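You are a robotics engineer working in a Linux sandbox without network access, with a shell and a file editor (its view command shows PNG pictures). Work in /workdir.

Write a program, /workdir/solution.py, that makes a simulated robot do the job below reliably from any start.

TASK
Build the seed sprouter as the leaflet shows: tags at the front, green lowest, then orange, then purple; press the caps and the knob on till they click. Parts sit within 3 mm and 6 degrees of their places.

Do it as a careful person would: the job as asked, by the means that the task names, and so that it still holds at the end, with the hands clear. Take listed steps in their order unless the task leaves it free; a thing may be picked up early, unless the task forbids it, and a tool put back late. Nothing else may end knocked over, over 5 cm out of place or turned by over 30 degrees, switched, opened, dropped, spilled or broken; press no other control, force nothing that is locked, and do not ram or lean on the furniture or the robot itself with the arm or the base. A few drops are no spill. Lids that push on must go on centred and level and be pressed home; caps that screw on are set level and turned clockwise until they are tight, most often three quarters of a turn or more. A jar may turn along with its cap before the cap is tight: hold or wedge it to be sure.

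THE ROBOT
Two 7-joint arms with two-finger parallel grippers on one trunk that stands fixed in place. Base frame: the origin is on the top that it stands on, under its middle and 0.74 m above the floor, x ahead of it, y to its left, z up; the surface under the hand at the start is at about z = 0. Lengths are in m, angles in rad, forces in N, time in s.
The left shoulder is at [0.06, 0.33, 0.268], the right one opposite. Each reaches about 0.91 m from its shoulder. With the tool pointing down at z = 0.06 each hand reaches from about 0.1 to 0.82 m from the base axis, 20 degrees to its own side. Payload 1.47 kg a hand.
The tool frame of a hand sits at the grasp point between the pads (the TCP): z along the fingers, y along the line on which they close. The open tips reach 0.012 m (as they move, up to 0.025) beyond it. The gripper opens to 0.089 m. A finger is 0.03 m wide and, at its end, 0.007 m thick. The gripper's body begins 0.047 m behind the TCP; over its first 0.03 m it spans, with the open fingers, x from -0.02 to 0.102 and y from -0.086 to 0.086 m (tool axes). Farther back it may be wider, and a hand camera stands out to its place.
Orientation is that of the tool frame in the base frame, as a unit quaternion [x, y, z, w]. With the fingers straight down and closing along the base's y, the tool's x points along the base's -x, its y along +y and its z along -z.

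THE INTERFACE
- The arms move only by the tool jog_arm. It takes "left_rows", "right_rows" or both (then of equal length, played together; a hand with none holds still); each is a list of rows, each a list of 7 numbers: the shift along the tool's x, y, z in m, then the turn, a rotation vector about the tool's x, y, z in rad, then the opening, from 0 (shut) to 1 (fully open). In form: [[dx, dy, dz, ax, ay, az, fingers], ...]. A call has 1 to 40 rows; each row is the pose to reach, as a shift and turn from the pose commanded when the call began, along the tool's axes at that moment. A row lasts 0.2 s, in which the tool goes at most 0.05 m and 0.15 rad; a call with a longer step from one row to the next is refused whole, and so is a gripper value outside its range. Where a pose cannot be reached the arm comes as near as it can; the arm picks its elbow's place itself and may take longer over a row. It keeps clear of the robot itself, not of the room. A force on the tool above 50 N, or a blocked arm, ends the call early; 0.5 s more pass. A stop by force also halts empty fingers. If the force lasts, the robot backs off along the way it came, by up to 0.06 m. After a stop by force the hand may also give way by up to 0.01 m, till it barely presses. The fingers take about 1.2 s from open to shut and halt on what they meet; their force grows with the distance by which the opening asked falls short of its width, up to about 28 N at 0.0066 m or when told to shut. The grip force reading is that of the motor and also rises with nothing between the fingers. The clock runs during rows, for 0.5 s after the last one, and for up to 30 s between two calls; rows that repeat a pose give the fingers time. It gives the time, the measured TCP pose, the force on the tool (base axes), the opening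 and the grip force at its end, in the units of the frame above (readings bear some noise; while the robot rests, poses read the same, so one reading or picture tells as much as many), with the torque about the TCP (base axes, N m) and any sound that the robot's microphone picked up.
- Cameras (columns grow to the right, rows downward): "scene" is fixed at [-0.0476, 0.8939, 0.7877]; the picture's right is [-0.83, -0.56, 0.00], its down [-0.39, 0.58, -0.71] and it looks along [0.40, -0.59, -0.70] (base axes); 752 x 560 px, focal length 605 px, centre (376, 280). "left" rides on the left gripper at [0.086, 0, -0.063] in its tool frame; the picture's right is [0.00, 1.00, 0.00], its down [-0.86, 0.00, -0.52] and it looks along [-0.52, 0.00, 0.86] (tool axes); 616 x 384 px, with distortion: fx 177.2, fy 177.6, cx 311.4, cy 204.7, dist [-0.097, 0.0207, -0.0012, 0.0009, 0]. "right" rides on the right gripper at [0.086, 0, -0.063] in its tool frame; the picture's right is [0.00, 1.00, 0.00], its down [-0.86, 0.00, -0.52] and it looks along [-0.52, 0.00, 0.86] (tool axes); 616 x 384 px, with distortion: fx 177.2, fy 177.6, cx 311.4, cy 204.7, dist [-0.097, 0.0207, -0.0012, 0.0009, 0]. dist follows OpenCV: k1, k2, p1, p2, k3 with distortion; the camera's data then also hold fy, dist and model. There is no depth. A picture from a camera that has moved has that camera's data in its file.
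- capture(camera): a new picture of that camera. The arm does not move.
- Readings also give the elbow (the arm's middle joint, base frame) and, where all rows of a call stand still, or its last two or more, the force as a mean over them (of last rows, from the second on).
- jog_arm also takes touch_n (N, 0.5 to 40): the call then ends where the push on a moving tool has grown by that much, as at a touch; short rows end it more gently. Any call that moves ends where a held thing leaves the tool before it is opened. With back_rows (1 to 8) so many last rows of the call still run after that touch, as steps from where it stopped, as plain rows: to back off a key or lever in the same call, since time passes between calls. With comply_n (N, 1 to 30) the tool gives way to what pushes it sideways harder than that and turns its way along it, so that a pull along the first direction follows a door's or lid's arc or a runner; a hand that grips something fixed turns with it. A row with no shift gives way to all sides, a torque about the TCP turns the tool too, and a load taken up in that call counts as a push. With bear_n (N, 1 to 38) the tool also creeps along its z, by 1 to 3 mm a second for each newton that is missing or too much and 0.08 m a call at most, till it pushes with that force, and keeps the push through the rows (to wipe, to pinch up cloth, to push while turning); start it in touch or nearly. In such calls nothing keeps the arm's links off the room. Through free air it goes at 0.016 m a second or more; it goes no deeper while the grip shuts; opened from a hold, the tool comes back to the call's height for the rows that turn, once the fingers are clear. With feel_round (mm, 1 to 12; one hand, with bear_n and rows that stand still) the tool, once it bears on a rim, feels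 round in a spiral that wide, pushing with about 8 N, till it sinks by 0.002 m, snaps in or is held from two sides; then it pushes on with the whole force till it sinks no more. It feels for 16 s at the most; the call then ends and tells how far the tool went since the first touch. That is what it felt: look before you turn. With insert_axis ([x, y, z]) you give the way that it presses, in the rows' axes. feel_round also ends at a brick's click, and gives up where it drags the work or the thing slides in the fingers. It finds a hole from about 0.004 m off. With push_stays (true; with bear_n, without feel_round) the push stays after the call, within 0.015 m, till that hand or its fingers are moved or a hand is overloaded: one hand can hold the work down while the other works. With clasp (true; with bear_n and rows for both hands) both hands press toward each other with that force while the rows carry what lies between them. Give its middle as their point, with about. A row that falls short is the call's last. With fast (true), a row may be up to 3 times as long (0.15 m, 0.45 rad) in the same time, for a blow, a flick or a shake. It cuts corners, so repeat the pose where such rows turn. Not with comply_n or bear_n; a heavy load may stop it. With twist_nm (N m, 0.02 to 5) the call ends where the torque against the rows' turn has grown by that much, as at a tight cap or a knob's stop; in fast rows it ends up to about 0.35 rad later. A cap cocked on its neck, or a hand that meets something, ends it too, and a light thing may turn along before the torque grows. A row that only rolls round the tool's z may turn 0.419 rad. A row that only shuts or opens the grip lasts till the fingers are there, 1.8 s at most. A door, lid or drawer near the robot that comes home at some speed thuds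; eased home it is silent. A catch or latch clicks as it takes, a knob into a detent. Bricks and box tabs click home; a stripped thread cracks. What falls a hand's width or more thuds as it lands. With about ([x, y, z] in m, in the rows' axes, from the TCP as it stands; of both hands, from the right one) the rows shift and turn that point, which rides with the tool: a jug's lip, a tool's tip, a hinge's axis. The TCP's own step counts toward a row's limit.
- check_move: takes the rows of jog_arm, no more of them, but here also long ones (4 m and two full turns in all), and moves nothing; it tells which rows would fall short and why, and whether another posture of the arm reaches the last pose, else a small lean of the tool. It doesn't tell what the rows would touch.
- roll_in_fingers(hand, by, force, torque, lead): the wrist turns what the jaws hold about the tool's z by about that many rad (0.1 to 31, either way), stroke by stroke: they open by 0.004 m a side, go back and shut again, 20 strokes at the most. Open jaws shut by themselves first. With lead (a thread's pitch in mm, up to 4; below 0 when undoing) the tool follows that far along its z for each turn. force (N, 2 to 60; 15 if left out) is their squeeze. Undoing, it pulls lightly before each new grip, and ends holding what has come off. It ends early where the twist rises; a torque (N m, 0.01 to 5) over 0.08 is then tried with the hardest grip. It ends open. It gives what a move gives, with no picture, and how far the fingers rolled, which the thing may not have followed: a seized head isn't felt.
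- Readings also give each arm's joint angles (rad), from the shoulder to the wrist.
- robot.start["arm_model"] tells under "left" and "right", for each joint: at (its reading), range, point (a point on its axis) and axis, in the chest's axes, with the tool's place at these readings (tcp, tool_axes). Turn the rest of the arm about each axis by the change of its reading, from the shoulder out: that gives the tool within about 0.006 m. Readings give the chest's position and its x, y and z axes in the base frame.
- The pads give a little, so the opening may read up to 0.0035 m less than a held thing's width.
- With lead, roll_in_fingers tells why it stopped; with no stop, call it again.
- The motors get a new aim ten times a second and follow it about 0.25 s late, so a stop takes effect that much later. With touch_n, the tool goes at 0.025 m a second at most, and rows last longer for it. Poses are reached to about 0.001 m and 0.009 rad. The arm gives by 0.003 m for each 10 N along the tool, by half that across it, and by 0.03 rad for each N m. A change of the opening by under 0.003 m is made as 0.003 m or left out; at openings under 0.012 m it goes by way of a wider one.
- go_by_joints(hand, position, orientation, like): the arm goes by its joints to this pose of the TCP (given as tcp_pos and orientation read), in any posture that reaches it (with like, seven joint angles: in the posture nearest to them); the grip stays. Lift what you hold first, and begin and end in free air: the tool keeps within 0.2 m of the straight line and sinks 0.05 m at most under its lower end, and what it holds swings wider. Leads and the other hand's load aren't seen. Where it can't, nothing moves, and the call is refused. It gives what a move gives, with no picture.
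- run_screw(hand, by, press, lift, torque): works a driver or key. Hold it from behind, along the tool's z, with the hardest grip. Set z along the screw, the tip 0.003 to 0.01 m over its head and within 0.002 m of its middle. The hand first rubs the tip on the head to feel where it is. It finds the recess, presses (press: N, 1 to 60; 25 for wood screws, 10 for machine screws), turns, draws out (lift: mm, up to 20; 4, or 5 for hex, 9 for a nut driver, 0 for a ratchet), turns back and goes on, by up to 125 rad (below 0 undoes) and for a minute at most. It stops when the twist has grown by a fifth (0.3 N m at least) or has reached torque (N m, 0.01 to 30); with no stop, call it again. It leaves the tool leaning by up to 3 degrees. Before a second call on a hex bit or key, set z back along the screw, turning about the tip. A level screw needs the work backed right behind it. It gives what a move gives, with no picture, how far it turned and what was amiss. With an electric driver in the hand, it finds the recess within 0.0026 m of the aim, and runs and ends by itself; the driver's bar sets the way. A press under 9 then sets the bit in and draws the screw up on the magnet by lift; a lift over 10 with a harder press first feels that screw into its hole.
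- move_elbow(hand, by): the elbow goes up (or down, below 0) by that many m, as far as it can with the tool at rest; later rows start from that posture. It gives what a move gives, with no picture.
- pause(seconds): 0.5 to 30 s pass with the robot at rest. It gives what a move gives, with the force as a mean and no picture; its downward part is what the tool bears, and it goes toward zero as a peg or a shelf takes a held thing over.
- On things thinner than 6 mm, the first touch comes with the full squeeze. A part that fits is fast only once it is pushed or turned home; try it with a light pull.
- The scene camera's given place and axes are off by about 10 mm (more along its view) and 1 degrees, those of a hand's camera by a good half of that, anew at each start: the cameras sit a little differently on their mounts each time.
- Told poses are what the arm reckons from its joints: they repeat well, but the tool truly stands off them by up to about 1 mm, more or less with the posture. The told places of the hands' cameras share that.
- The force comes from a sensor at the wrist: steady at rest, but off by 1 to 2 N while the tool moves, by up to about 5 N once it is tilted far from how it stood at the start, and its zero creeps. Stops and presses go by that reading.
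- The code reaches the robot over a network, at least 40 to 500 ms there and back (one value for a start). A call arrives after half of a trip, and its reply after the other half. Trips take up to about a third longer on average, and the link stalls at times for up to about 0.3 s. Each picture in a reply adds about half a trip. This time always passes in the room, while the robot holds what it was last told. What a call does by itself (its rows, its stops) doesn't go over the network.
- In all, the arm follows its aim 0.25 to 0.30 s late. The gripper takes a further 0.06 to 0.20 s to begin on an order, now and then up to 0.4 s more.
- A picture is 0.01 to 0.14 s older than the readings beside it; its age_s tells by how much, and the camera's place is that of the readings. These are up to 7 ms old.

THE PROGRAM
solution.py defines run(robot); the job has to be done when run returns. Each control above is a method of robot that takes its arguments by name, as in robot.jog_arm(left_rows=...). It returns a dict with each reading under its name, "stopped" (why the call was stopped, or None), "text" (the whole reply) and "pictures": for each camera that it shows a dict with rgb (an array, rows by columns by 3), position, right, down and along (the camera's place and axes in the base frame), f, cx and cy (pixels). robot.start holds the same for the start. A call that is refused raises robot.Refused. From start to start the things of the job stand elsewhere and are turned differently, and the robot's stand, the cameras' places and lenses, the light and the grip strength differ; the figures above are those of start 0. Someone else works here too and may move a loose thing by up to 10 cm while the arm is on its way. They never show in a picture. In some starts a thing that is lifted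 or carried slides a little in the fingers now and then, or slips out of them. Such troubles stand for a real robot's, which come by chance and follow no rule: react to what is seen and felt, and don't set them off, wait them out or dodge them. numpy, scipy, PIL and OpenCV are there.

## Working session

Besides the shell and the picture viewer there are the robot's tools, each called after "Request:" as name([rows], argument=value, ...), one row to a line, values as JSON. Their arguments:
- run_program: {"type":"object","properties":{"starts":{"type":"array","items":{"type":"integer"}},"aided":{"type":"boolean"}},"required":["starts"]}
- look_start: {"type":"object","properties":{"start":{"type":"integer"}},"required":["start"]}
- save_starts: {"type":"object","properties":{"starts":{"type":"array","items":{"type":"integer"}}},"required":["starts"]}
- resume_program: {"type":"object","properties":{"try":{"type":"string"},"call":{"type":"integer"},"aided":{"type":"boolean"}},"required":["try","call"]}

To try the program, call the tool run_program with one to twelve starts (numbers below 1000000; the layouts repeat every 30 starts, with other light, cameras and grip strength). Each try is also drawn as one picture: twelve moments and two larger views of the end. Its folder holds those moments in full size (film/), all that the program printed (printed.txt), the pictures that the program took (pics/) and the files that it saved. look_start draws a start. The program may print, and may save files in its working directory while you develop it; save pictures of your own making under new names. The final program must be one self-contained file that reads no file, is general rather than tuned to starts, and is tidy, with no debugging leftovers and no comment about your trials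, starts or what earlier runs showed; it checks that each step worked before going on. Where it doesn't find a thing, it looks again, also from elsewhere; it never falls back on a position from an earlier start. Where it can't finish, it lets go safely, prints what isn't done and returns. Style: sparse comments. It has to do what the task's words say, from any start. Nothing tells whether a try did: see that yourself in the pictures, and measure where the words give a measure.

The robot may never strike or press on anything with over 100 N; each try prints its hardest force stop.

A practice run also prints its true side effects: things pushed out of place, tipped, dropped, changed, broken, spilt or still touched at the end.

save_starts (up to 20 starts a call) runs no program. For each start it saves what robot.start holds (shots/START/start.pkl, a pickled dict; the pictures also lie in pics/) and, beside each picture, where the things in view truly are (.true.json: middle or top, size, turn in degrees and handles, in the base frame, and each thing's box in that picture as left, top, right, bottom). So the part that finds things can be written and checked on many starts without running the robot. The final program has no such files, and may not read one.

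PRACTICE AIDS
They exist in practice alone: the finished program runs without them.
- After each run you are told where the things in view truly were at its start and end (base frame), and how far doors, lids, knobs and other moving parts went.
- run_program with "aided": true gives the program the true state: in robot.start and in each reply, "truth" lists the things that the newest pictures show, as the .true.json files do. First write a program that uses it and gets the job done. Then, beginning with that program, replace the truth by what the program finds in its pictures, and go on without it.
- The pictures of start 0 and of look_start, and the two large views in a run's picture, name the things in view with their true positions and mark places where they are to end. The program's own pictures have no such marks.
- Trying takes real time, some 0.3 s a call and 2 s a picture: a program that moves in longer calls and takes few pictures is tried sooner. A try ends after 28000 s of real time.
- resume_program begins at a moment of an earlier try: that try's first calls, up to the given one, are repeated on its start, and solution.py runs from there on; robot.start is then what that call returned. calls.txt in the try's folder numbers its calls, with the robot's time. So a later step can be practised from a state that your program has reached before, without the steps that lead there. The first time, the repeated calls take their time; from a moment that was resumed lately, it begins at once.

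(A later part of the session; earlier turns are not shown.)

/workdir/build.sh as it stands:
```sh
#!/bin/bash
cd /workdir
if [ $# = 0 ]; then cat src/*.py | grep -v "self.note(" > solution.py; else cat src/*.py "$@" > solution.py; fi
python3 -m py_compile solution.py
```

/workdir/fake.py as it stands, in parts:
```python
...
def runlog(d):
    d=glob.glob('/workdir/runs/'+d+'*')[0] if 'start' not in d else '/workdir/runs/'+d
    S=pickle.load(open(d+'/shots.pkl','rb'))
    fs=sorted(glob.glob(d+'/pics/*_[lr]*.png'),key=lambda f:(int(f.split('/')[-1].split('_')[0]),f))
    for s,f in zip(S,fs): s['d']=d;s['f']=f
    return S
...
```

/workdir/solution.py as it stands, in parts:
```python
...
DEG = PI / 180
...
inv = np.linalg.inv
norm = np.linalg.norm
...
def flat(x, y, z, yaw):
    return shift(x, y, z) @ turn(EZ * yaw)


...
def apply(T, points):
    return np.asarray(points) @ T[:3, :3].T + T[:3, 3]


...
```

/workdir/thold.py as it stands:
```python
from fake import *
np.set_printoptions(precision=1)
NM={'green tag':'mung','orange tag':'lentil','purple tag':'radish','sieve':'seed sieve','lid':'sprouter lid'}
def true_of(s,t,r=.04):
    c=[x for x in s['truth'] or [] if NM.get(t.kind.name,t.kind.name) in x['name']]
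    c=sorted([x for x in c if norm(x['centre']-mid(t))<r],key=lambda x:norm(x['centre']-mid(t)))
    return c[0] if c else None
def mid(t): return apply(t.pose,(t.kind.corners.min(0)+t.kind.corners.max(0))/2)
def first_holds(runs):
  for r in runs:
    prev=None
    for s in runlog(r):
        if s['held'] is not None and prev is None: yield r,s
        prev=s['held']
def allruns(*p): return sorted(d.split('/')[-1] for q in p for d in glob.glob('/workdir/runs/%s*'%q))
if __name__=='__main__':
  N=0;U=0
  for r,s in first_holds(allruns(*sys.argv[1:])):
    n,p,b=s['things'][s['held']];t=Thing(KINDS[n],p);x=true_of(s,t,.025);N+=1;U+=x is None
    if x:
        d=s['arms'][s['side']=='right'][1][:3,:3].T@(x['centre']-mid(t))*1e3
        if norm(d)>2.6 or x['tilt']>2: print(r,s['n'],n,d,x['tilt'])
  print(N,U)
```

View /workdir/v/a.png

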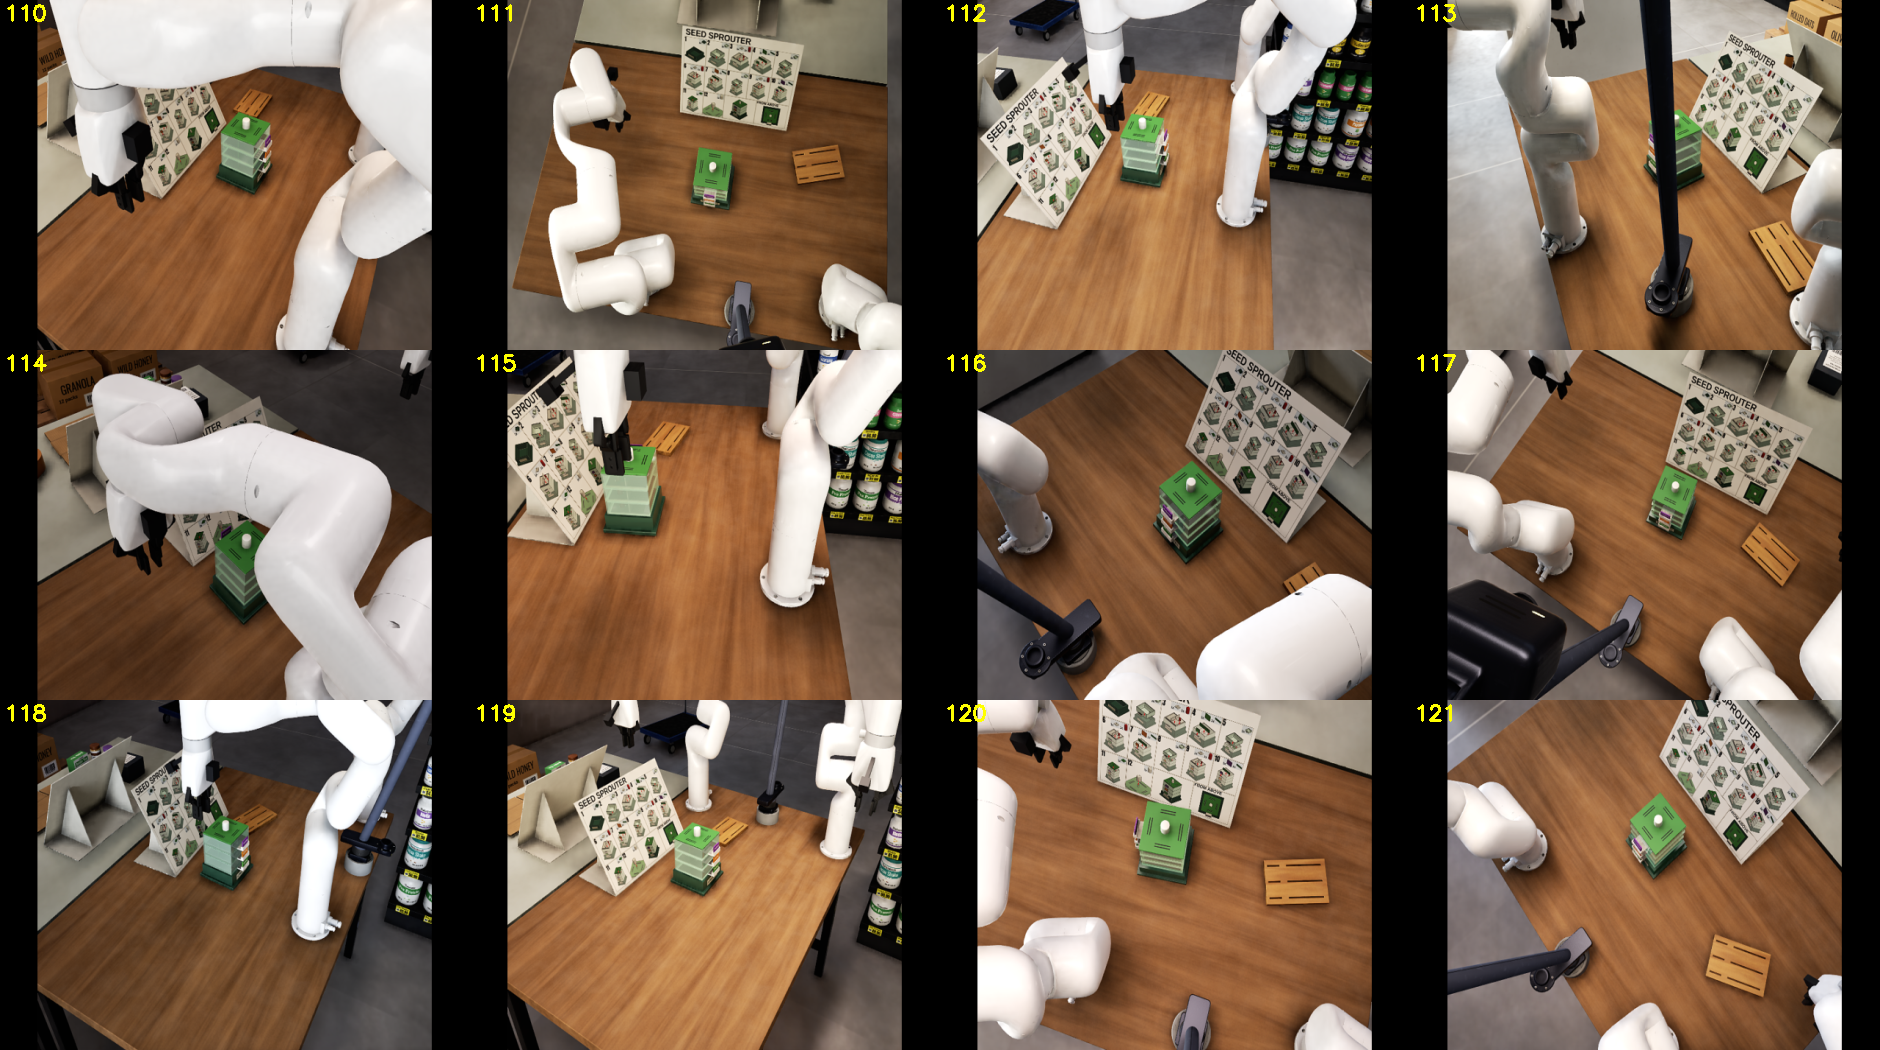

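Request:
run_program(starts=[122,123,124,125,126,127,128,129,130,131,132,133])

```text
start 122: the program ran to its end; ended at 1661 s after 735 calls; force stops 0; side effects: none; picture: runs/034_start122/film.png
truly, at the start (base frame, m): sprouter basin middle [0.405, 0.162, 0.023], turned 7.0 degrees; sprouting tray middle [0.313, 0.325, 0.021], turned -90.0 degrees; seed sieve middle [0.188, 0.062, 0.014], turned 20.0 degrees; sieve divider middle [0.56, -0.216, 0.017], turned -91.0 degrees; mung tag middle [0.642, -0.131, 0.019], turned -91.0 degrees; sprouting tray middle [0.488, 0.325, 0.021], turned -90.0 degrees; seed sieve middle [0.449, -0.08, 0.014], turned 114.0 degrees; sieve divider middle [0.6, -0.217, 0.017], turned -91.0 degrees; lentil tag middle [0.562, -0.129, 0.019], turned -91.0 degrees; seed sieve middle [0.258, -0.148, 0.014], turned -80.0 degrees; sieve divider middle [0.64, -0.218, 0.017], turned -91.0 degrees; radish tag middle [0.602, -0.13, 0.019], turned -91.0 degrees; sprouting tray middle [0.309, 0.505, 0.021], turned 144.0 degrees; sprouter lid middle [0.566, 0.49, 0.013], turned -115.0 degrees; siphon cap middle [0.498, 0.025, 0.008], turned 8.0 degrees; siphon cap middle [0.213, -0.044, 0.008], turned 18.0 degrees
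truly, at the end (base frame, m): sprouter basin middle [0.405, 0.162, 0.023], turned 7.0 degrees; sprouting tray middle [0.406, 0.149, 0.06], turned 7.0 degrees; seed sieve middle [0.404, 0.162, 0.057], turned 7.0 degrees; mung tag middle [0.414, 0.084, 0.064], turned 7.0 degrees; sprouting tray middle [0.406, 0.149, 0.095], turned 7.0 degrees; seed sieve middle [0.405, 0.162, 0.092], turned 7.0 degrees; lentil tag middle [0.414, 0.084, 0.099], turned -173.0 degrees; seed sieve middle [0.403, 0.162, 0.127], turned 7.0 degrees; radish tag middle [0.413, 0.084, 0.134], turned 7.0 degrees; sprouting tray middle [0.405, 0.149, 0.13], turned 7.0 degrees; sprouter lid middle [0.403, 0.161, 0.157], turned -173.0 degrees; lid knob middle [0.403, 0.161, 0.167], turned 45.0 degrees
Setback: the cap left the fingers.
Setback: the cap left the fingers.
Setback: the orange tag left the fingers.
Setback: the orange tag left the fingers.
Setback: the orange tag left the fingers.
The sprouter is built.

start 123: the program ran to its end; ended at 1736 s after 656 calls; force stops 0; side effects: none; picture: runs/034_start123/film.png
truly, at the start (base frame, m): sprouter basin middle [0.369, 0.06, 0.023], turned -84.0 degrees; sprouting tray middle [0.324, 0.221, 0.021], turned -88.0 degrees; seed sieve middle [0.329, -0.123, 0.014], turned 68.0 degrees; sieve divider middle [0.544, -0.327, 0.017], turned -87.0 degrees; mung tag middle [0.62, -0.236, 0.019], turned -87.0 degrees; sprouting tray middle [0.495, 0.217, 0.021], turned -91.0 degrees; seed sieve middle [0.493, -0.136, 0.014], turned -91.0 degrees; sieve divider middle [0.584, -0.325, 0.017], turned -87.0 degrees; lentil tag middle [0.54, -0.24, 0.019], turned -87.0 degrees; seed sieve middle [0.422, -0.31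, 0.014], turned -63.0 degrees; sieve divider middle [0.624, -0.323, 0.017], turned -87.0 degrees; radish tag middle [0.58, -0.238, 0.019], turned -87.0 degrees; sprouting tray middle [0.268, 0.389, 0.021], turned 26.0 degrees; sprouter lid middle [0.56, 0.428, 0.013], turned 82.0 degrees; siphon cap middle [0.513, 0.014, 0.008], turned -26.0 degrees; siphon cap middle [0.193, 0.032, 0.008], turned -178.0 degrees
truly, at the end (base frame, m): sprouter basin middle [0.369, 0.06, 0.023], turned -84.0 degrees; sprouting tray middle [0.357, 0.059, 0.06], turned -84.0 degrees; seed sieve middle [0.37, 0.061, 0.057], turned -84.0 degrees; sieve divider middle [0.37, 0.061, 0.06], turned 96.0 degrees; mung tag middle [0.293, 0.053, 0.064], turned 96.0 degrees; sprouting tray middle [0.358, 0.059, 0.095], turned -84.0 degrees; seed sieve middle [0.37, 0.061, 0.092], turned -84.0 degrees; sieve divider middle [0.37, 0.061, 0.095], turned -84.0 degrees; lentil tag middle [0.293, 0.053, 0.099], turned -84.0 degrees; seed sieve middle [0.371, 0.062, 0.127], turned -84.0 degrees; sieve divider middle [0.371, 0.062, 0.13], turned -84.0 degrees; radish tag middle [0.294, 0.053, 0.134], turned -84.0 degrees; sprouting tray middle [0.358, 0.06, 0.13], turned -84.0 degrees; sprouter lid middle [0.371, 0.062, 0.157], turned -84.0 degrees; siphon cap middle [0.399, 0.038, 0.126], turned -5.0 degrees; siphon cap middle [0.398, 0.037, 0.091], turned -117.0 degrees
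Setback: the tray is not where it was.
Setback: the purple tag left the fingers.
The sprouter is built.

start 124: the program ran to its end; ended at 1106 s after 534 calls; force stops 0; side effects: none; picture: runs/034_start124/film.png
truly, at the start (base frame, m): sprouter basin middle [0.348, -0.018, 0.023], turned -91.0 degrees; sprouting tray middle [0.126, 0.182, 0.021], turned -176.0 degrees; seed sieve middle [0.257, -0.168, 0.014], turned -91.0 degrees; sieve divider middle [0.483, -0.366, 0.017], turned -111.0 degrees; mung tag middle [0.589, -0.314, 0.019], turned -111.0 degrees; sprouting tray middle [0.384, 0.164, 0.021], turned -173.0 degrees; seed sieve middle [0.4, -0.182, 0.014], turned -88.0 degrees; sieve divider middle [0.52, -0.381, 0.017], turned -111.0 degrees; lentil tag middle [0.514, -0.285, 0.019], turned -111.0 degrees; seed sieve middle [0.248, -0.35, 0.014], turned -88.0 degrees; sieve divider middle [0.558, -0.395, 0.017], turned -111.0 degrees; radish tag middle [0.552, -0.3, 0.019], turned -111.0 degrees; sprouting tray middle [0.256, 0.387, 0.021], turned -68.0 degrees; sprouter lid middle [0.518, 0.398, 0.013], turned 83.0 degrees; siphon cap middle [0.117, -0.102, 0.008], turned -122.0 degrees; siphon cap middle [0.179, -0.04, 0.008], turned -81.0 degrees
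truly, at the end (base frame, m): sprouter basin middle [0.348, -0.018, 0.023], turned -91.0 degrees; sprouting tray middle [0.336, -0.018, 0.095], turned -91.0 degrees; seed sieve middle [0.348, -0.018, 0.092], turned -91.0 degrees; sieve divider middle [0.348, -0.018, 0.06], turned -91.0 degrees; mung tag middle [0.27, -0.015, 0.064], turned 89.0 degrees; sprouting tray middle [0.336, -0.017, 0.06], turned -91.0 degrees; seed sieve middle [0.348, -0.018, 0.057], turned -92.0 degrees; sieve divider middle [0.348, -0.018, 0.095], turned -91.0 degrees; lentil tag middle [0.27, -0.017, 0.099], turned 89.0 degrees; seed sieve middle [0.349, -0.018, 0.127], turned -91.0 degrees; sieve divider middle [0.349, -0.018, 0.13], turned -91.0 degrees; radish tag middle [0.27, -0.016, 0.134], turned 89.0 degrees; sprouting tray middle [0.336, -0.018, 0.13], turned -91.0 degrees; sprouter lid middle [0.348, -0.018, 0.157], turned -1.0 degrees; siphon cap middle [0.374, -0.045, 0.126], turned 157.0 degrees; lid knob middle [0.348, -0.018, 0.167], turned -179.0 degrees
The sprouter is built.

start 125: the program ran to its end; ended at 1134 s after 484 calls; force stops 0; side effects: none; picture: runs/034_start125/film.png
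truly, at the start (base frame, m): sprouter basin middle [0.424, 0.063, 0.023], turned -31.0 degrees; sprouting tray middle [0.41, 0.353, 0.021], turned -129.0 degrees; seed sieve middle [0.204, 0.061, 0.014], turned -136.0 degrees; sieve divider middle [0.253, -0.257, 0.017], turned -139.0 degrees; mung tag middle [0.371, -0.262, 0.019], turned -139.0 degrees; sprouting tray middle [0.515, 0.215, 0.021], turned -132.0 degrees; seed sieve middle [0.28, -0.092, 0.014], turned -132.0 degrees; sieve divider middle [0.279, -0.288, 0.017], turned -139.0 degrees; lentil tag middle [0.319, -0.201, 0.019], turned -139.0 degrees; seed sieve middle [0.117, -0.069, 0.014], turned -144.0 degrees; sieve divider middle [0.305, -0.318, 0.017], turned -139.0 degrees; radish tag middle [0.345, -0.231, 0.019], turned -139.0 degrees; sprouting tray middle [0.538, 0.456, 0.021], turned 40.0 degrees; sprouter lid middle [0.742, 0.256, 0.013], turned 37.0 degrees; siphon cap middle [0.18, 0.176, 0.008], turned -27.0 degrees; siphon cap middle [0.237, 0.193, 0.008], turned 126.0 degrees
truly, at the end (base frame, m): sprouter basin middle [0.424, 0.063, 0.023], turned -31.0 degrees; sprouting tray middle [0.418, 0.053, 0.095], turned -31.0 degrees; seed sieve middle [0.424, 0.064, 0.092], turned -31.0 degrees; mung tag middle [0.384, -0.004, 0.064], turned -31.0 degrees; sprouting tray middle [0.418, 0.053, 0.06], turned -31.0 degrees; seed sieve middle [0.425, 0.063, 0.057], turned -31.0 degrees; sieve divider middle [0.424, 0.063, 0.095], turned 149.0 degrees; lentil tag middle [0.384, -0.003, 0.099], turned -31.0 degrees; seed sieve middle [0.425, 0.064, 0.127], turned -31.0 degrees; sieve divider middle [0.425, 0.064, 0.13], turned 149.0 degrees; radish tag middle [0.385, -0.004, 0.134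], turned -31.0 degrees; sprouting tray middle [0.418, 0.052, 0.13], turned -31.0 degrees; sprouter lid middle [0.424, 0.063, 0.157], turned -31.0 degrees; lid knob middle [0.424, 0.063, 0.167], turned 103.0 degrees; slotted parts board middle [0.298, -0.271, 0.007], turned -139.0 degrees
The sprouter is built.

start 126: the program ran to its end; ended at 1209 s after 546 calls; force stops 0; side effects: none; picture: runs/034_start126/film.png
truly, at the start (base frame, m): sprouter basin middle [0.417, 0.129, 0.023], turned -91.0 degrees; sprouting tray middle [0.237, 0.333, 0.021], turned 106.0 degrees; seed sieve middle [0.251, 0.086, 0.014], turned -95.0 degrees; sieve divider middle [0.513, -0.227, 0.017], turned -65.0 degrees; mung tag middle [0.548, -0.114, 0.019], turned -65.0 degrees; sprouting tray middle [0.492, 0.3, 0.021], turned -88.0 degrees; seed sieve middle [0.448, -0.015, 0.014], turned -95.0 degrees; sieve divider middle [0.549, -0.21, 0.017], turned -65.0 degrees; lentil tag middle [0.475, -0.149, 0.019], turned -65.0 degrees; seed sieve middle [0.273, -0.069, 0.014], turned -82.0 degrees; sieve divider middle [0.585, -0.193, 0.017], turned -65.0 degrees; radish tag middle [0.512, -0.132, 0.019], turned -65.0 degrees; sprouting tray middle [0.23, 0.533, 0.021], turned 148.0 degrees; sprouter lid middle [0.596, 0.552, 0.013], turned -166.0 degrees; siphon cap middle [0.515, 0.422, 0.008], turned 27.0 degrees; siphon cap middle [0.536, 0.088, 0.008], turned 152.0 degrees
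truly, at the end (base frame, m): sprouter basin middle [0.417, 0.129, 0.023], turned -91.0 degrees; sprouting tray middle [0.405, 0.129, 0.095], turned -92.0 degrees; seed sieve middle [0.418, 0.129, 0.092], turned -91.0 degrees; sieve divider middle [0.417, 0.129, 0.13], turned -92.0 degrees; mung tag middle [0.339, 0.131, 0.064], turned 88.0 degrees; sprouting tray middle [0.404, 0.13, 0.06], turned -92.0 degrees; seed sieve middle [0.417, 0.129, 0.057], turned -92.0 degrees; sieve divider middle [0.417, 0.128, 0.095], turned -92.0 degrees; lentil tag middle [0.339, 0.131, 0.099], turned -92.0 degrees; seed sieve middle [0.417, 0.129, 0.127], turned -92.0 degrees; sieve divider middle [0.418, 0.13, 0.06], turned 88.0 degrees; radish tag middle [0.339, 0.131, 0.134], turned 88.0 degrees; sprouting tray middle [0.405, 0.129, 0.13], turned -92.0 degrees; sprouter lid middle [0.417, 0.128, 0.157], turned 88.0 degrees; siphon cap middle [0.443, 0.102, 0.126], turned 63.0 degrees; siphon cap middle [0.443, 0.102, 0.091], turned -24.0 degrees
The sprouter is built.

start 127: the program ran to its end; ended at 1248 s after 586 calls; force stops 0; side effects: none; picture: runs/034_start127/film.png
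truly, at the start (base frame, m): sprouter basin middle [0.41, 0.157, 0.023], turned -88.0 degrees; sprouting tray middle [0.245, 0.324, 0.021], turned 165.0 degrees; seed sieve middle [0.127, 0.095, 0.014], turned -94.0 degrees; sieve divider middle [0.455, -0.234, 0.017], turned -86.0 degrees; mung tag middle [0.528, -0.142, 0.019], turned -86.0 degrees; sprouting tray middle [0.483, 0.364, 0.021], turned -88.0 degrees; seed sieve middle [0.466, -0.009, 0.014], turned -19.0 degrees; sieve divider middle [0.495, -0.231, 0.017], turned -86.0 degrees; lentil tag middle [0.448, -0.147, 0.019], turned -86.0 degrees; seed sieve middle [0.232, -0.134, 0.014], turned -79.0 degrees; sieve divider middle [0.535, -0.228, 0.017], turned -86.0 degrees; radish tag middle [0.488, -0.144, 0.019], turned -86.0 degrees; sprouting tray middle [0.239, 0.591, 0.021], turned 166.0 degrees; sprouter lid middle [0.608, 0.51, 0.013], turned -103.0 degrees; siphon cap middle [0.409, 0.503, 0.008], turned 179.0 degrees; siphon cap middle [0.35, 0.504, 0.008], turned 82.0 degrees
truly, at the end (base frame, m): sprouter basin middle [0.41, 0.157, 0.023], turned -88.0 degrees; sprouting tray middle [0.398, 0.157, 0.095], turned -88.0 degrees; seed sieve middle [0.41, 0.158, 0.092], turned -88.0 degrees; mung tag middle [0.332, 0.155, 0.064], turned 92.0 degrees; sprouting tray middle [0.398, 0.157, 0.06], turned -88.0 degrees; seed sieve middle [0.411, 0.157, 0.057], turned -88.0 degrees; lentil tag middle [0.333, 0.155, 0.099], turned -88.0 degrees; seed sieve middle [0.411, 0.157, 0.127], turned -88.0 degrees; radish tag middle [0.333, 0.154, 0.134], turned 92.0 degrees; sprouting tray middle [0.398, 0.156, 0.13], turned -88.0 degrees; sprouter lid middle [0.41, 0.157, 0.157], turned 92.0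 degrees; siphon cap middle [0.437, 0.131, 0.126], turned 75.0 degrees; siphon cap middle [0.437, 0.132, 0.091], turned -174.0 degrees; siphon cap middle [0.437, 0.132, 0.056], turned -155.0 degrees; lid knob middle [0.41, 0.157, 0.167], turned -37.0 degrees; slotted parts board middle [0.492, -0.207, 0.007], turned -86.0 degrees
Setback: the divider left the fingers.
Setback: the tray left the fingers.
The sprouter is built.

start 128: the program ran to its end; ended at 1153 s after 539 calls; force stops 0; side effects: none; picture: runs/034_start128/film.png
truly, at the start (base frame, m): sprouter basin middle [0.447, 0.165, 0.023], turned -80.0 degrees; sprouting tray middle [0.266, 0.354, 0.021], turned -119.0 degrees; seed sieve middle [0.187, 0.135, 0.014], turned 10.0 degrees; sieve divider middle [0.488, -0.266, 0.017], turned -66.0 degrees; mung tag middle [0.526, -0.154, 0.019], turned -66.0 degrees; sprouting tray middle [0.487, 0.325, 0.021], turned -90.0 degrees; seed sieve middle [0.425, -0.015, 0.014], turned -73.0 degrees; sieve divider middle [0.525, -0.25, 0.017], turned -66.0 degrees; lentil tag middle [0.453, -0.187, 0.019], turned -66.0 degrees; seed sieve middle [0.237, -0.124, 0.014], turned -88.0 degrees; sieve divider middle [0.561, -0.234, 0.017], turned -66.0 degrees; radish tag middle [0.489, -0.171, 0.019], turned -66.0 degrees; sprouting tray middle [0.307, 0.569, 0.021], turned -115.0 degrees; sprouter lid middle [0.496, 0.523, 0.013], turned -33.0 degrees; siphon cap middle [0.306, 0.053, 0.008], turned -14.0 degrees; siphon cap middle [0.479, 0.413, 0.008], turned 143.0 degrees
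truly, at the end (base frame, m): sprouter basin middle [0.447, 0.165, 0.023], turned -80.0 degrees; sprouting tray middle [0.435, 0.164, 0.095], turned -80.0 degrees; seed sieve middle [0.448, 0.166, 0.092], turned -80.0 degrees; sieve divider middle [0.448, 0.165, 0.13], turned -80.0 degrees; mung tag middle [0.37, 0.153, 0.064], turned -80.0 degrees; sprouting tray middle [0.435, 0.164, 0.06], turned -80.0 degrees; seed sieve middle [0.447, 0.167, 0.057], turned -80.0 degrees; sieve divider middle [0.448, 0.166, 0.095], turned 100.0 degrees; lentil tag middle [0.371, 0.152, 0.099], turned 100.0 degrees; seed sieve middle [0.448, 0.165, 0.127], turned -80.0 degrees; radish tag middle [0.371, 0.152, 0.134], turned -80.0 degrees; sprouting tray middle [0.435, 0.163, 0.13], turned -80.0 degrees; sprouter lid middle [0.447, 0.165, 0.157], turned -80.0 degrees; siphon cap middle [0.478, 0.145, 0.091], turned 161.0 degrees; siphon cap middle [0.478, 0.144, 0.126], turned 177.0 degrees; siphon cap middle [0.477, 0.145, 0.056], turned -110.0 degrees
Setback: the sieve meets no seat.
The sprouter is built.

start 129: the program ran to its end; ended at 1354 s after 586 calls; force stops 0; side effects: none; picture: runs/034_start129/film.png
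truly, at the start (base frame, m): sprouter basin middle [0.38, 0.185, 0.023], turned 91.0 degrees; sprouting tray middle [0.282, 0.373, 0.021], turned 180.0 degrees; seed sieve middle [0.239, 0.052, 0.014], turned -91.0 degrees; sieve divider middle [0.373, -0.15, 0.017], turned -108.0 degrees; mung tag middle [0.476, -0.092, 0.019], turned -108.0 degrees; sprouting tray middle [0.433, 0.37, 0.021], turned -86.0 degrees; seed sieve middle [0.383, 0.032, 0.014], turned -86.0 degrees; sieve divider middle [0.411, -0.162, 0.017], turned -108.0 degrees; lentil tag middle [0.4, -0.067, 0.019], turned -108.0 degrees; seed sieve middle [0.193, -0.114, 0.014], turned -53.0 degrees; sieve divider middle [0.449, -0.174, 0.017], turned -108.0 degrees; radish tag middle [0.438, -0.079, 0.019], turned -108.0 degrees; sprouting tray middle [0.166, 0.593, 0.021], turned -37.0 degrees; sprouter lid middle [0.415, 0.548, 0.013], turned -143.0 degrees; siphon cap middle [0.241, 0.193, 0.008], turned 51.0 degrees; siphon cap middle [0.186, 0.151, 0.008], turned -143.0 degrees
truly, at the end (base frame, m): sprouter basin middle [0.38, 0.185, 0.023], turned 91.0 degrees; sprouting tray middle [0.392, 0.185, 0.095], turned 91.0 degrees; seed sieve middle [0.379, 0.184, 0.092], turned 91.0 degrees; sieve divider middle [0.38, 0.185, 0.06], turned 91.0 degrees; mung tag middle [0.458, 0.187, 0.064], turned 91.0 degrees; sprouting tray middle [0.392, 0.185, 0.06], turned 91.0 degrees; seed sieve middle [0.379, 0.185, 0.057], turned 91.0 degrees; sieve divider middle [0.379, 0.184, 0.095], turned -89.0 degrees; lentil tag middle [0.457, 0.187, 0.099], turned 91.0 degrees; seed sieve middle [0.379, 0.184, 0.127], turned 91.0 degrees; sieve divider middle [0.379, 0.185, 0.13], turned 91.0 degrees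; radish tag middle [0.458, 0.187, 0.134], turned 91.0 degrees; sprouting tray middle [0.392, 0.185, 0.13], turned 91.0 degrees; sprouter lid middle [0.38, 0.184, 0.157], turned -89.0 degrees; lid knob middle [0.38, 0.184, 0.167], turned -112.0 degrees
Setback: the fingers missed the lid.
The sprouter is built.

start 130: the program ran to its end; ended at 1244 s after 591 calls; force stops 0; side effects: none; picture: runs/034_start130/film.png
truly, at the start (base frame, m): sprouter basin middle [0.42, 0.265, 0.023], turned 0.0 degrees; sprouting tray middle [0.278, 0.447, 0.021], turned -35.0 degrees; seed sieve middle [0.299, 0.076, 0.014], turned -95.0 degrees; sieve divider middle [0.453, -0.106, 0.017], turned -87.0 degrees; mung tag middle [0.528, -0.014, 0.019], turned -87.0 degrees; sprouting tray middle [0.493, 0.433, 0.021], turned -90.0 degrees; seed sieve middle [0.462, 0.106, 0.014], turned 161.0 degrees; sieve divider middle [0.493, -0.104, 0.017], turned -87.0 degrees; lentil tag middle [0.448, -0.019, 0.019], turned -87.0 degrees; seed sieve middle [0.306, -0.095, 0.014], turned -78.0 degrees; sieve divider middle [0.533, -0.101, 0.017], turned -87.0 degrees; radish tag middle [0.488, -0.017, 0.019], turned -87.0 degrees; sprouting tray middle [0.294, 0.684, 0.021], turned 44.0 degrees; sprouter lid middle [0.522, 0.624, 0.013], turned -26.0 degrees; siphon cap middle [0.229, 0.306, 0.008], turned -36.0 degrees; siphon cap middle [0.306, 0.195, 0.008], turned -138.0 degrees
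truly, at the end (base frame, m): sprouter basin middle [0.42, 0.265, 0.023], turned 0.0 degrees; sprouting tray middle [0.421, 0.253, 0.095], turned 0.0 degrees; seed sieve middle [0.42, 0.265, 0.092], turned 0.0 degrees; mung tag middle [0.42, 0.188, 0.064], turned 0.0 degrees; sprouting tray middle [0.42, 0.253, 0.06], turned 0.0 degrees; seed sieve middle [0.421, 0.265, 0.057], turned 0.0 degrees; sieve divider middle [0.42, 0.265, 0.095], turned 0.0 degrees; lentil tag middle [0.421, 0.188, 0.099], turned 0.0 degrees; seed sieve middle [0.421, 0.267, 0.127], turned 0.0 degrees; sieve divider middle [0.421, 0.267, 0.13], turned -180.0 degrees; radish tag middle [0.42, 0.188, 0.134], turned 0.0 degrees; sprouting tray middle [0.42, 0.253, 0.13], turned 0.0 degrees; sprouter lid middle [0.42, 0.266, 0.157], turned -90.0 degrees; lid knob middle [0.42, 0.266, 0.167], turned 98.0 degrees
Setback: the divider left the fingers.
The sprouter is built.

start 131: the program ran to its end; ended at 1501 s after 590 calls; force stops 0; side effects: none; picture: runs/034_start131/film.png
truly, at the start (base frame, m): sprouter basin middle [0.368, 0.221, 0.023], turned 178.0 degrees; sprouting tray middle [0.241, 0.417, 0.021], turned -98.0 degrees; seed sieve middle [0.265, 0.035, 0.014], turned -90.0 degrees; sieve divider middle [0.397, -0.172, 0.017], turned -114.0 degrees; mung tag middle [0.506, -0.125, 0.019], turned -114.0 degrees; sprouting tray middle [0.418, 0.378, 0.021], turned -86.0 degrees; seed sieve middle [0.429, 0.03, 0.014], turned -137.0 degrees; sieve divider middle [0.434, -0.188, 0.017], turned -114.0 degrees; lentil tag middle [0.433, -0.092, 0.019], turned -114.0 degrees; seed sieve middle [0.229, -0.138, 0.014], turned -74.0 degrees; sieve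 divider middle [0.47, -0.205, 0.017], turned -114.0 degrees; radish tag middle [0.469, -0.109, 0.019], turned -114.0 degrees; sprouting tray middle [0.278, 0.633, 0.021], turned -87.0 degrees; sprouter lid middle [0.555, 0.557, 0.013], turned -45.0 degrees; siphon cap middle [0.266, 0.278, 0.008], turned 107.0 degrees; siphon cap middle [0.113, 0.018, 0.008], turned -177.0 degrees
truly, at the end (base frame, m): sprouter basin middle [0.368, 0.221, 0.023], turned 178.0 degrees; sprouting tray middle [0.369, 0.232, 0.095], turned 178.0 degrees; seed sieve middle [0.369, 0.22, 0.092], turned 178.0 degrees; sieve divider middle [0.369, 0.22, 0.06], turned 178.0 degrees; mung tag middle [0.371, 0.298, 0.064], turned -2.0 degrees; sprouting tray middle [0.369, 0.232, 0.06], turned 178.0 degrees; seed sieve middle [0.369, 0.22, 0.057], turned 178.0 degrees; sieve divider middle [0.369, 0.22, 0.095], turned 178.0 degrees; lentil tag middle [0.372, 0.297, 0.099], turned -2.0 degrees; seed sieve middle [0.369, 0.22, 0.127], turned 178.0 degrees; sieve divider middle [0.37, 0.22, 0.13], turned 178.0 degrees; radish tag middle [0.371, 0.297, 0.134], turned -2.0 degrees; sprouting tray middle [0.369, 0.232, 0.13], turned 178.0 degrees; sprouter lid middle [0.368, 0.22, 0.157], turned 88.0 degrees; siphon cap middle [0.342, 0.194, 0.126], turned -168.0 degrees; siphon cap middle [0.342, 0.194, 0.091], turned 89.0 degrees
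Setback: the cap left the fingers.
The sprouter is built.

start 132: the program ran to its end; ended at 1178 s after 561 calls; force stops 0; side effects: none; picture: runs/034_start132/film.png
truly, at the start (base frame, m): sprouter basin middle [0.379, -0.033, 0.023], turned -79.0 degrees; sprouting tray middle [0.313, 0.125, 0.021], turned -90.0 degrees; seed sieve middle [0.144, -0.113, 0.014], turned 157.0 degrees; sieve divider middle [0.437, -0.372, 0.017], turned -100.0 degrees; mung tag middle [0.531, -0.3, 0.019], turned -100.0 degrees; sprouting tray middle [0.488, 0.125, 0.021], turned -90.0 degrees; seed sieve middle [0.445, -0.188, 0.014], turned -92.0 degrees; sieve divider middle [0.477, -0.379, 0.017], turned -100.0 degrees; lentil tag middle [0.453, -0.286, 0.019], turned -100.0 degrees; seed sieve middle [0.283, -0.334, 0.014], turned -58.0 degrees; sieve divider middle [0.516, -0.386, 0.017], turned -100.0 degrees; radish tag middle [0.492, -0.293, 0.019], turned -100.0 degrees; sprouting tray middle [0.329, 0.361, 0.021], turned 32.0 degrees; sprouter lid middle [0.508, 0.319, 0.013], turned -83.0 degrees; siphon cap middle [0.359, 0.23, 0.008], turned 158.0 degrees; siphon cap middle [0.532, -0.006, 0.008], turned 2.0 degrees
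truly, at the end (base frame, m): sprouter basin middle [0.379, -0.033, 0.023], turned -79.0 degrees; sprouting tray middle [0.367, -0.036, 0.06], turned -79.0 degrees; seed sieve middle [0.381, -0.034, 0.092], turned -79.0 degrees; mung tag middle [0.303, -0.048, 0.064], turned -79.0 degrees; sprouting tray middle [0.368, -0.036, 0.095], turned -79.0 degrees; seed sieve middle [0.38, -0.033, 0.057], turned -79.0 degrees; lentil tag middle [0.303, -0.049, 0.099], turned -80.0 degrees; seed sieve middle [0.381, -0.033, 0.127], turned -79.0 degrees; radish tag middle [0.304, -0.048, 0.134], turned -79.0 degrees; sprouting tray middle [0.368, -0.036, 0.13], turned -79.0 degrees; sprouter lid middle [0.38, -0.033, 0.157], turned -79.0 degrees; lid knob middle [0.38, -0.033, 0.167], turned -127.0 degrees; slotted parts board middle [0.479, -0.354, 0.007], turned -100.0 degrees
Setback: the divider left the fingers.
The sprouter is built.

start 133: the program ran to its end; ended at 1014 s after 436 calls; force stops 0; side effects: none; picture: runs/034_start133/film.png
truly, at the start (base frame, m): sprouter basin middle [0.453, 0.151, 0.023], turned -82.0 degrees; sprouting tray middle [0.317, 0.338, 0.021], turned -92.0 degrees; seed sieve middle [0.257, 0.049, 0.014], turned -177.0 degrees; sieve divider middle [0.5, -0.224, 0.017], turned -98.0 degrees; mung tag middle [0.591, -0.148, 0.019], turned -98.0 degrees; sprouting tray middle [0.486, 0.323, 0.021], turned -85.0 degrees; seed sieve middle [0.48, -0.021, 0.014], turned 108.0 degrees; sieve divider middle [0.54, -0.229, 0.017], turned -98.0 degrees; lentil tag middle [0.512, -0.137, 0.019], turned -98.0 degrees; seed sieve middle [0.253, -0.104, 0.014], turned -93.0 degrees; sieve divider middle [0.58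, -0.234, 0.017], turned -98.0 degrees; radish tag middle [0.551, -0.143, 0.019], turned -98.0 degrees; sprouting tray middle [0.277, 0.512, 0.021], turned -75.0 degrees; sprouter lid middle [0.547, 0.523, 0.013], turned -7.0 degrees; siphon cap middle [0.314, 0.227, 0.008], turned -143.0 degrees; siphon cap middle [0.292, 0.126, 0.008], turned 5.0 degrees
truly, at the end (base frame, m): sprouter basin middle [0.453, 0.151, 0.023], turned -82.0 degrees; sprouting tray middle [0.441, 0.15, 0.095], turned -82.0 degrees; seed sieve middle [0.454, 0.151, 0.092], turned -82.0 degrees; sieve divider middle [0.454, 0.151, 0.06], turned -82.0 degrees; mung tag middle [0.376, 0.141, 0.064], turned 98.0 degrees; sprouting tray middle [0.441, 0.15, 0.06], turned -82.0 degrees; seed sieve middle [0.454, 0.151, 0.057], turned -82.0 degrees; sieve divider middle [0.541, -0.229, 0.017], turned -97.0 degrees; lentil tag middle [0.513, -0.138, 0.019], turned -97.0 degrees; seed sieve middle [0.253, -0.104, 0.014], turned -93.0 degrees; sieve divider middle [0.581, -0.234, 0.017], turned -97.0 degrees; radish tag middle [0.552, -0.143, 0.019], turned -98.0 degrees; sprouting tray middle [0.277, 0.512, 0.021], turned -75.0 degrees; sprouter lid middle [0.547, 0.523, 0.013], turned -7.0 degrees; siphon cap middle [0.483, 0.129, 0.091], turned -68.0 degrees; siphon cap middle [0.483, 0.129, 0.056], turned -32.0 degrees
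Setback: the divider left the fingers.
Setback: the orange tag left the fingers.
Setback: no way to take the orange tag.
Setback: no way to take the orange tag.
Setback: no way to take the orange tag.
Setback: no way to take the orange tag.
Setback: no way to take the orange tag.
Setback: no way to take the orange tag.
Setback: no way to take the orange tag.
Setback: no way to take the orange tag.
Setback: no way to take the orange tag.
Setback: no way to take the orange tag.
Setback: no way to take the orange tag.
Setback: no way to take the orange tag.
Setback: no way to take the orange tag.
Setback: no way to take the orange tag.
Setback: no way to take the orange tag.
Setback: no way to take the orange tag.
Setback: no way to take the orange tag.
Setback: no way to take the orange tag.
Setback: no way to take the orange tag.
Setback: no way to take the orange tag.
Setback: no way to take the orange tag.
Setback: no way to take the orange tag.
Setback: no way to take the orange tag.
Setback: no way to take the orange tag.
Setback: no way to take the orange tag.
Setback: no way to take the orange tag.
Setback: no way to take the orange tag.
Setback: no way to take the orange tag.
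Setback: no way to take the orange tag.
Stopped: the orange tag could not be brought to its seat. Not done: orange tag, divider, tray, sieve, cap, purple tag, divider, lid, knob.
```

```bash
cd /workdir && cp solution.py solution_034.py && rm -rf src_034 && cp -r src src_034 && cat > toff.py <<'E'
from thold import *
for r in allruns(*sys.argv[1:]):
    S=runlog(r);last={}
    b=None
    for s in S:
        for x in s['truth'] or []:
            if 'basin' in x['name']: b=x
    if b is None: continue
    B=flat(*b['centre'][:2],0,b['yaw']*DEG)
    for s in S[-14:]:
        for x in s['truth'] or []:
            p=apply(inv(B),x['centre'])*1e3
            if norm(p[:2])<90 and p[2]>50 and p[2]<170:
                n=x['name'].split()[-1];nom={'tray':(0,-12.5),'cap':(26,26),'tag':(0,-78)}.get(n,(0,0))
                last[n[:3],round(p[2])]=(p[:2]-nom)
    print(r,' '.join('%s%d(%.1f,%.1f)'%(*k,*v) for k,v in sorted(last.items()) if k in (('tra',60),('tra',95),('tra',130),('sie',127),('div',130),('tag',134),('lid',157))))
print(S[-1]['truth'][0])
E
python3 toff.py 032 025; ./build.sh dev_log.py
```

```text
025_start30 div130(1.1,0.9) lid157(0.1,1.0) sie127(1.1,0.9) tag134(-0.3,1.5) tra60(-0.5,0.5) tra95(-0.3,1.5) tra130(0.6,1.3)
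025_start31 div130(-1.0,0.0) lid157(-1.0,0.0) sie127(-1.0,0.0) tag134(-0.0,-1.0) tra60(0.0,0.5) tra95(0.0,0.5) tra130(0.0,-0.5)
025_start32 div130(-0.9,1.1) lid157(-0.9,1.1) sie127(-0.9,1.1) tag134(-0.3,1.5) tra60(-0.5,0.5) tra95(-0.5,0.5) tra130(-0.3,1.5)
025_start33 div130(-0.0,-0.0) lid157(-1.0,0.1) sie127(-0.0,-0.0) tag134(-1.2,-0.3) tra60(-0.3,0.5) tra95(-1.3,0.6) tra130(-1.4,-0.4)
025_start34 div130(1.0,0.0) lid157(1.0,0.0) sie127(1.0,0.0) tag134(-1.6,-0.0) tra60(0.2,0.5) tra95(0.2,0.5) tra130(0.2,0.5)
025_start35 div130(1.2,1.9) lid157(0.3,1.4) sie127(0.7,2.7) tag134(0.6,1.3) tra60(0.9,1.4) tra95(0.9,1.4) tra130(0.3,2.2)
025_start36 div130(-1.0,-1.0) lid157(0.0,0.0) sie127(-1.0,-1.0) tag134(0.8,-1.0) tra60(0.5,-0.5) tra95(0.5,-1.5) tra130(0.5,-0.5)
025_start37 div130(-0.0,-1.0) lid157(-0.0,-1.0) sie127(-1.0,-1.0) tag134(-1.8,-1.0) tra60(-0.4,0.5) tra95(-1.4,0.5) tra130(-0.5,-0.5)
025_start38 div130(0.3,2.0) lid157(-0.8,1.2) sie127(0.3,2.0) tag134(-0.4,0.9) tra60(-1.1,0.5) tra95(-1.1,0.5) tra130(-0.9,1.5)
025_start49 div130(0.7,0.8) lid157(0.7,0.8) sie127(0.7,0.8) tag134(0.4,0.8) tra60(0.1,0.5) tra95(0.8,1.2) tra130(0.8,1.2)
025_start51 sie127(-0.0,1.0) tra60(1.2,0.5) tra95(0.2,0.5) tra130(0.2,0.5)
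025_start59 div130(0.0,0.0) lid157(1.0,1.0) sie127(0.0,1.0) tag134(0.0,0.0) tra60(0.0,0.5) tra95(0.0,0.5) tra130(1.0,0.5)
032_start39 div130(-1.0,2.0) lid157(1.0,1.0) sie127(0.0,1.0) tag134(1.7,1.0) tra60(0.8,0.5) tra95(0.8,0.5) tra130(0.8,1.5)
032_start40 div130(1.0,0.0) lid157(1.0,0.0) sie127(1.0,0.0) tag134(1.0,-0.0) tra60(0.0,0.5) tra95(0.0,-0.5) tra130(1.0,0.5)
032_start41 div130(1.0,1.0) lid157(-0.1,2.0) sie127(1.0,1.0) tag134(0.7,1.0) tra60(-0.6,0.5) tra95(0.4,1.5) tra130(0.4,1.5)
032_start42 div130(-1.0,0.2) lid157(0.0,-0.0) sie127(-1.0,0.2) tag134(0.0,-0.4) tra60(0.7,0.1) tra95(0.7,0.1) tra130(-0.5,-0.6)
032_start43 div130(-0.9,1.1) lid157(0.1,1.0) sie127(-0.9,1.1) tag134(-0.5,2.3) tra60(-0.7,0.5) tra95(-0.5,1.5) tra130(-0.5,1.5)
032_start44 div130(-1.0,3.0) lid157(0.0,2.0) sie127(0.0,3.0) tag134(0.0,2.0) tra60(0.0,0.5) tra95(1.0,1.5) tra130(0.0,1.5)
032_start45 div130(-2.1,0.8) lid157(-1.0,-0.1) sie127(-1.1,0.9) tag134(-0.9,0.5) tra60(-0.7,0.4) tra95(-0.7,0.4) tra130(-0.7,0.4)
032_start46 div130(1.1,0.9) lid157(0.1,1.0) sie127(0.1,1.0) tag134(0.3,0.7) tra60(-0.0,0.5) tra95(-0.0,0.5) tra130(-0.0,0.5)
032_start47 div130(0.0,0.0) lid157(0.0,0.0) sie127(0.0,0.0) tag134(-0.6,0.5) tra60(0.1,0.4) tra95(0.1,0.4) tra130(0.1,0.4)
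032_start48 div130(0.7,2.1) lid157(0.7,2.1) sie127(0.7,2.1) tag134(0.5,0.5) tra60(-0.5,0.3) tra95(0.3,1.5) tra130(0.3,1.5)
032_start81 div130(-1.0,-0.0) lid157(-0.0,1.0) sie127(0.0,0.0) tag134(-0.6,-0.0) tra60(0.2,0.5) tra95(0.2,0.5) tra130(0.2,0.5)
032_start89 div130(-1.0,0.0) lid157(0.0,1.0) sie127(-1.0,0.0) tag134(-1.0,0.0) tra60(0.0,0.5) tra95(0.0,0.5) tra130(0.0,0.5)
{'name': 'sprouter basin', 'centre': [0.5, -0.06, 0.023], 'size': [0.144, 0.144, 0.046], 'yaw': 180.0, 'tilt': 0, 'foot_top_z': [0.0, 0.046]}
```

Request:
run_program(starts=[133,123], aided=true)

```text
start 133: the program ran to its end; ended at 1413 s after 615 calls; force stops 0; side effects: none; picture: runs/035_start133/film.png
truly, at the start (base frame, m): sprouter basin middle [0.453, 0.151, 0.023], turned -82.0 degrees; sprouting tray middle [0.317, 0.338, 0.021], turned -92.0 degrees; seed sieve middle [0.257, 0.049, 0.014], turned -177.0 degrees; sieve divider middle [0.5, -0.224, 0.017], turned -98.0 degrees; mung tag middle [0.591, -0.148, 0.019], turned -98.0 degrees; sprouting tray middle [0.486, 0.323, 0.021], turned -85.0 degrees; seed sieve middle [0.48, -0.021, 0.014], turned 108.0 degrees; sieve divider middle [0.54, -0.229, 0.017], turned -98.0 degrees; lentil tag middle [0.512, -0.137, 0.019], turned -98.0 degrees; seed sieve middle [0.253, -0.104, 0.014], turned -93.0 degrees; sieve divider middle [0.58, -0.234, 0.017], turned -98.0 degrees; radish tag middle [0.551, -0.143, 0.019], turned -98.0 degrees; sprouting tray middle [0.277, 0.512, 0.021], turned -75.0 degrees; sprouter lid middle [0.547, 0.523, 0.013], turned -7.0 degrees; siphon cap middle [0.314, 0.227, 0.008], turned -143.0 degrees; siphon cap middle [0.292, 0.126, 0.008], turned 5.0 degrees
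truly, at the end (base frame, m): sprouter basin middle [0.453, 0.151, 0.023], turned -82.0 degrees; sprouting tray middle [0.442, 0.15, 0.095], turned -82.0 degrees; seed sieve middle [0.454, 0.152, 0.092], turned -82.0 degrees; sieve divider middle [0.453, 0.153, 0.06], turned -82.0 degrees; mung tag middle [0.376, 0.141, 0.064], turned 98.0 degrees; sprouting tray middle [0.441, 0.15, 0.06], turned -82.0 degrees; seed sieve middle [0.453, 0.152, 0.057], turned -82.0 degrees; sieve divider middle [0.454, 0.152, 0.095], turned -82.0 degrees; lentil tag middle [0.377, 0.141, 0.099], turned 98.0 degrees; seed sieve middle [0.454, 0.153, 0.127], turned -82.0 degrees; sieve divider middle [0.454, 0.153, 0.13], turned -82.0 degrees; radish tag middle [0.377, 0.142, 0.134], turned -82.0 degrees; sprouting tray middle [0.442, 0.151, 0.13], turned -82.0 degrees; sprouter lid middle [0.455, 0.152, 0.157], turned -172.0 degrees; siphon cap middle [0.484, 0.13, 0.091], turned -25.0 degrees; siphon cap middle [0.483, 0.13, 0.056], turned -17.0 degrees
Setback: the green tag left the fingers.
Setback: the purple tag left the fingers.
The sprouter is built.

start 123: the program ran to its end; ended at 1465 s after 553 calls; force stops 0; side effects: none; picture: runs/035_start123/film.png
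truly, at the start (base frame, m): sprouter basin middle [0.369, 0.06, 0.023], turned -84.0 degrees; sprouting tray middle [0.324, 0.221, 0.021], turned -88.0 degrees; seed sieve middle [0.329, -0.123, 0.014], turned 68.0 degrees; sieve divider middle [0.544, -0.327, 0.017], turned -87.0 degrees; mung tag middle [0.62, -0.236, 0.019], turned -87.0 degrees; sprouting tray middle [0.495, 0.217, 0.021], turned -91.0 degrees; seed sieve middle [0.493, -0.136, 0.014], turned -91.0 degrees; sieve divider middle [0.584, -0.325, 0.017], turned -87.0 degrees; lentil tag middle [0.54, -0.24, 0.019], turned -87.0 degrees; seed sieve middle [0.422, -0.31, 0.014], turned -63.0 degrees; sieve divider middle [0.624, -0.323, 0.017], turned -87.0 degrees; radish tag middle [0.58, -0.238, 0.019], turned -87.0 degrees; sprouting tray middle [0.268, 0.389, 0.021], turned 26.0 degrees; sprouter lid middle [0.56, 0.428, 0.013], turned 82.0 degrees; siphon cap middle [0.513, 0.014, 0.008], turned -26.0 degrees; siphon cap middle [0.193, 0.032, 0.008], turned -178.0 degrees
truly, at the end (base frame, m): sprouter basin middle [0.369, 0.06, 0.023], turned -84.0 degrees; sprouting tray middle [0.357, 0.059, 0.06], turned -84.0 degrees; seed sieve middle [0.37, 0.061, 0.057], turned -84.0 degrees; sieve divider middle [0.37, 0.061, 0.06], turned 96.0 degrees; mung tag middle [0.291, 0.053, 0.064], turned 95.0 degrees; sprouting tray middle [0.356, 0.059, 0.095], turned -84.0 degrees; seed sieve middle [0.368, 0.06, 0.092], turned -84.0 degrees; sieve divider middle [0.368, 0.061, 0.095], turned -84.0 degrees; lentil tag middle [0.292, 0.053, 0.099], turned -84.0 degrees; seed sieve middle [0.369, 0.059, 0.127], turned -84.0 degrees; sieve divider middle [0.369, 0.06, 0.13], turned -85.0 degrees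; radish tag middle [0.29, 0.053, 0.134], turned 96.0 degrees; sprouting tray middle [0.356, 0.059, 0.13], turned -84.0 degrees; sprouter lid middle [0.368, 0.06, 0.157], turned -84.0 degrees; siphon cap middle [0.397, 0.037, 0.126], turned -30.0 degrees; siphon cap middle [0.397, 0.037, 0.091], turned 83.0 degrees
Setback: the cap left the fingers.
The sprouter is built.
```

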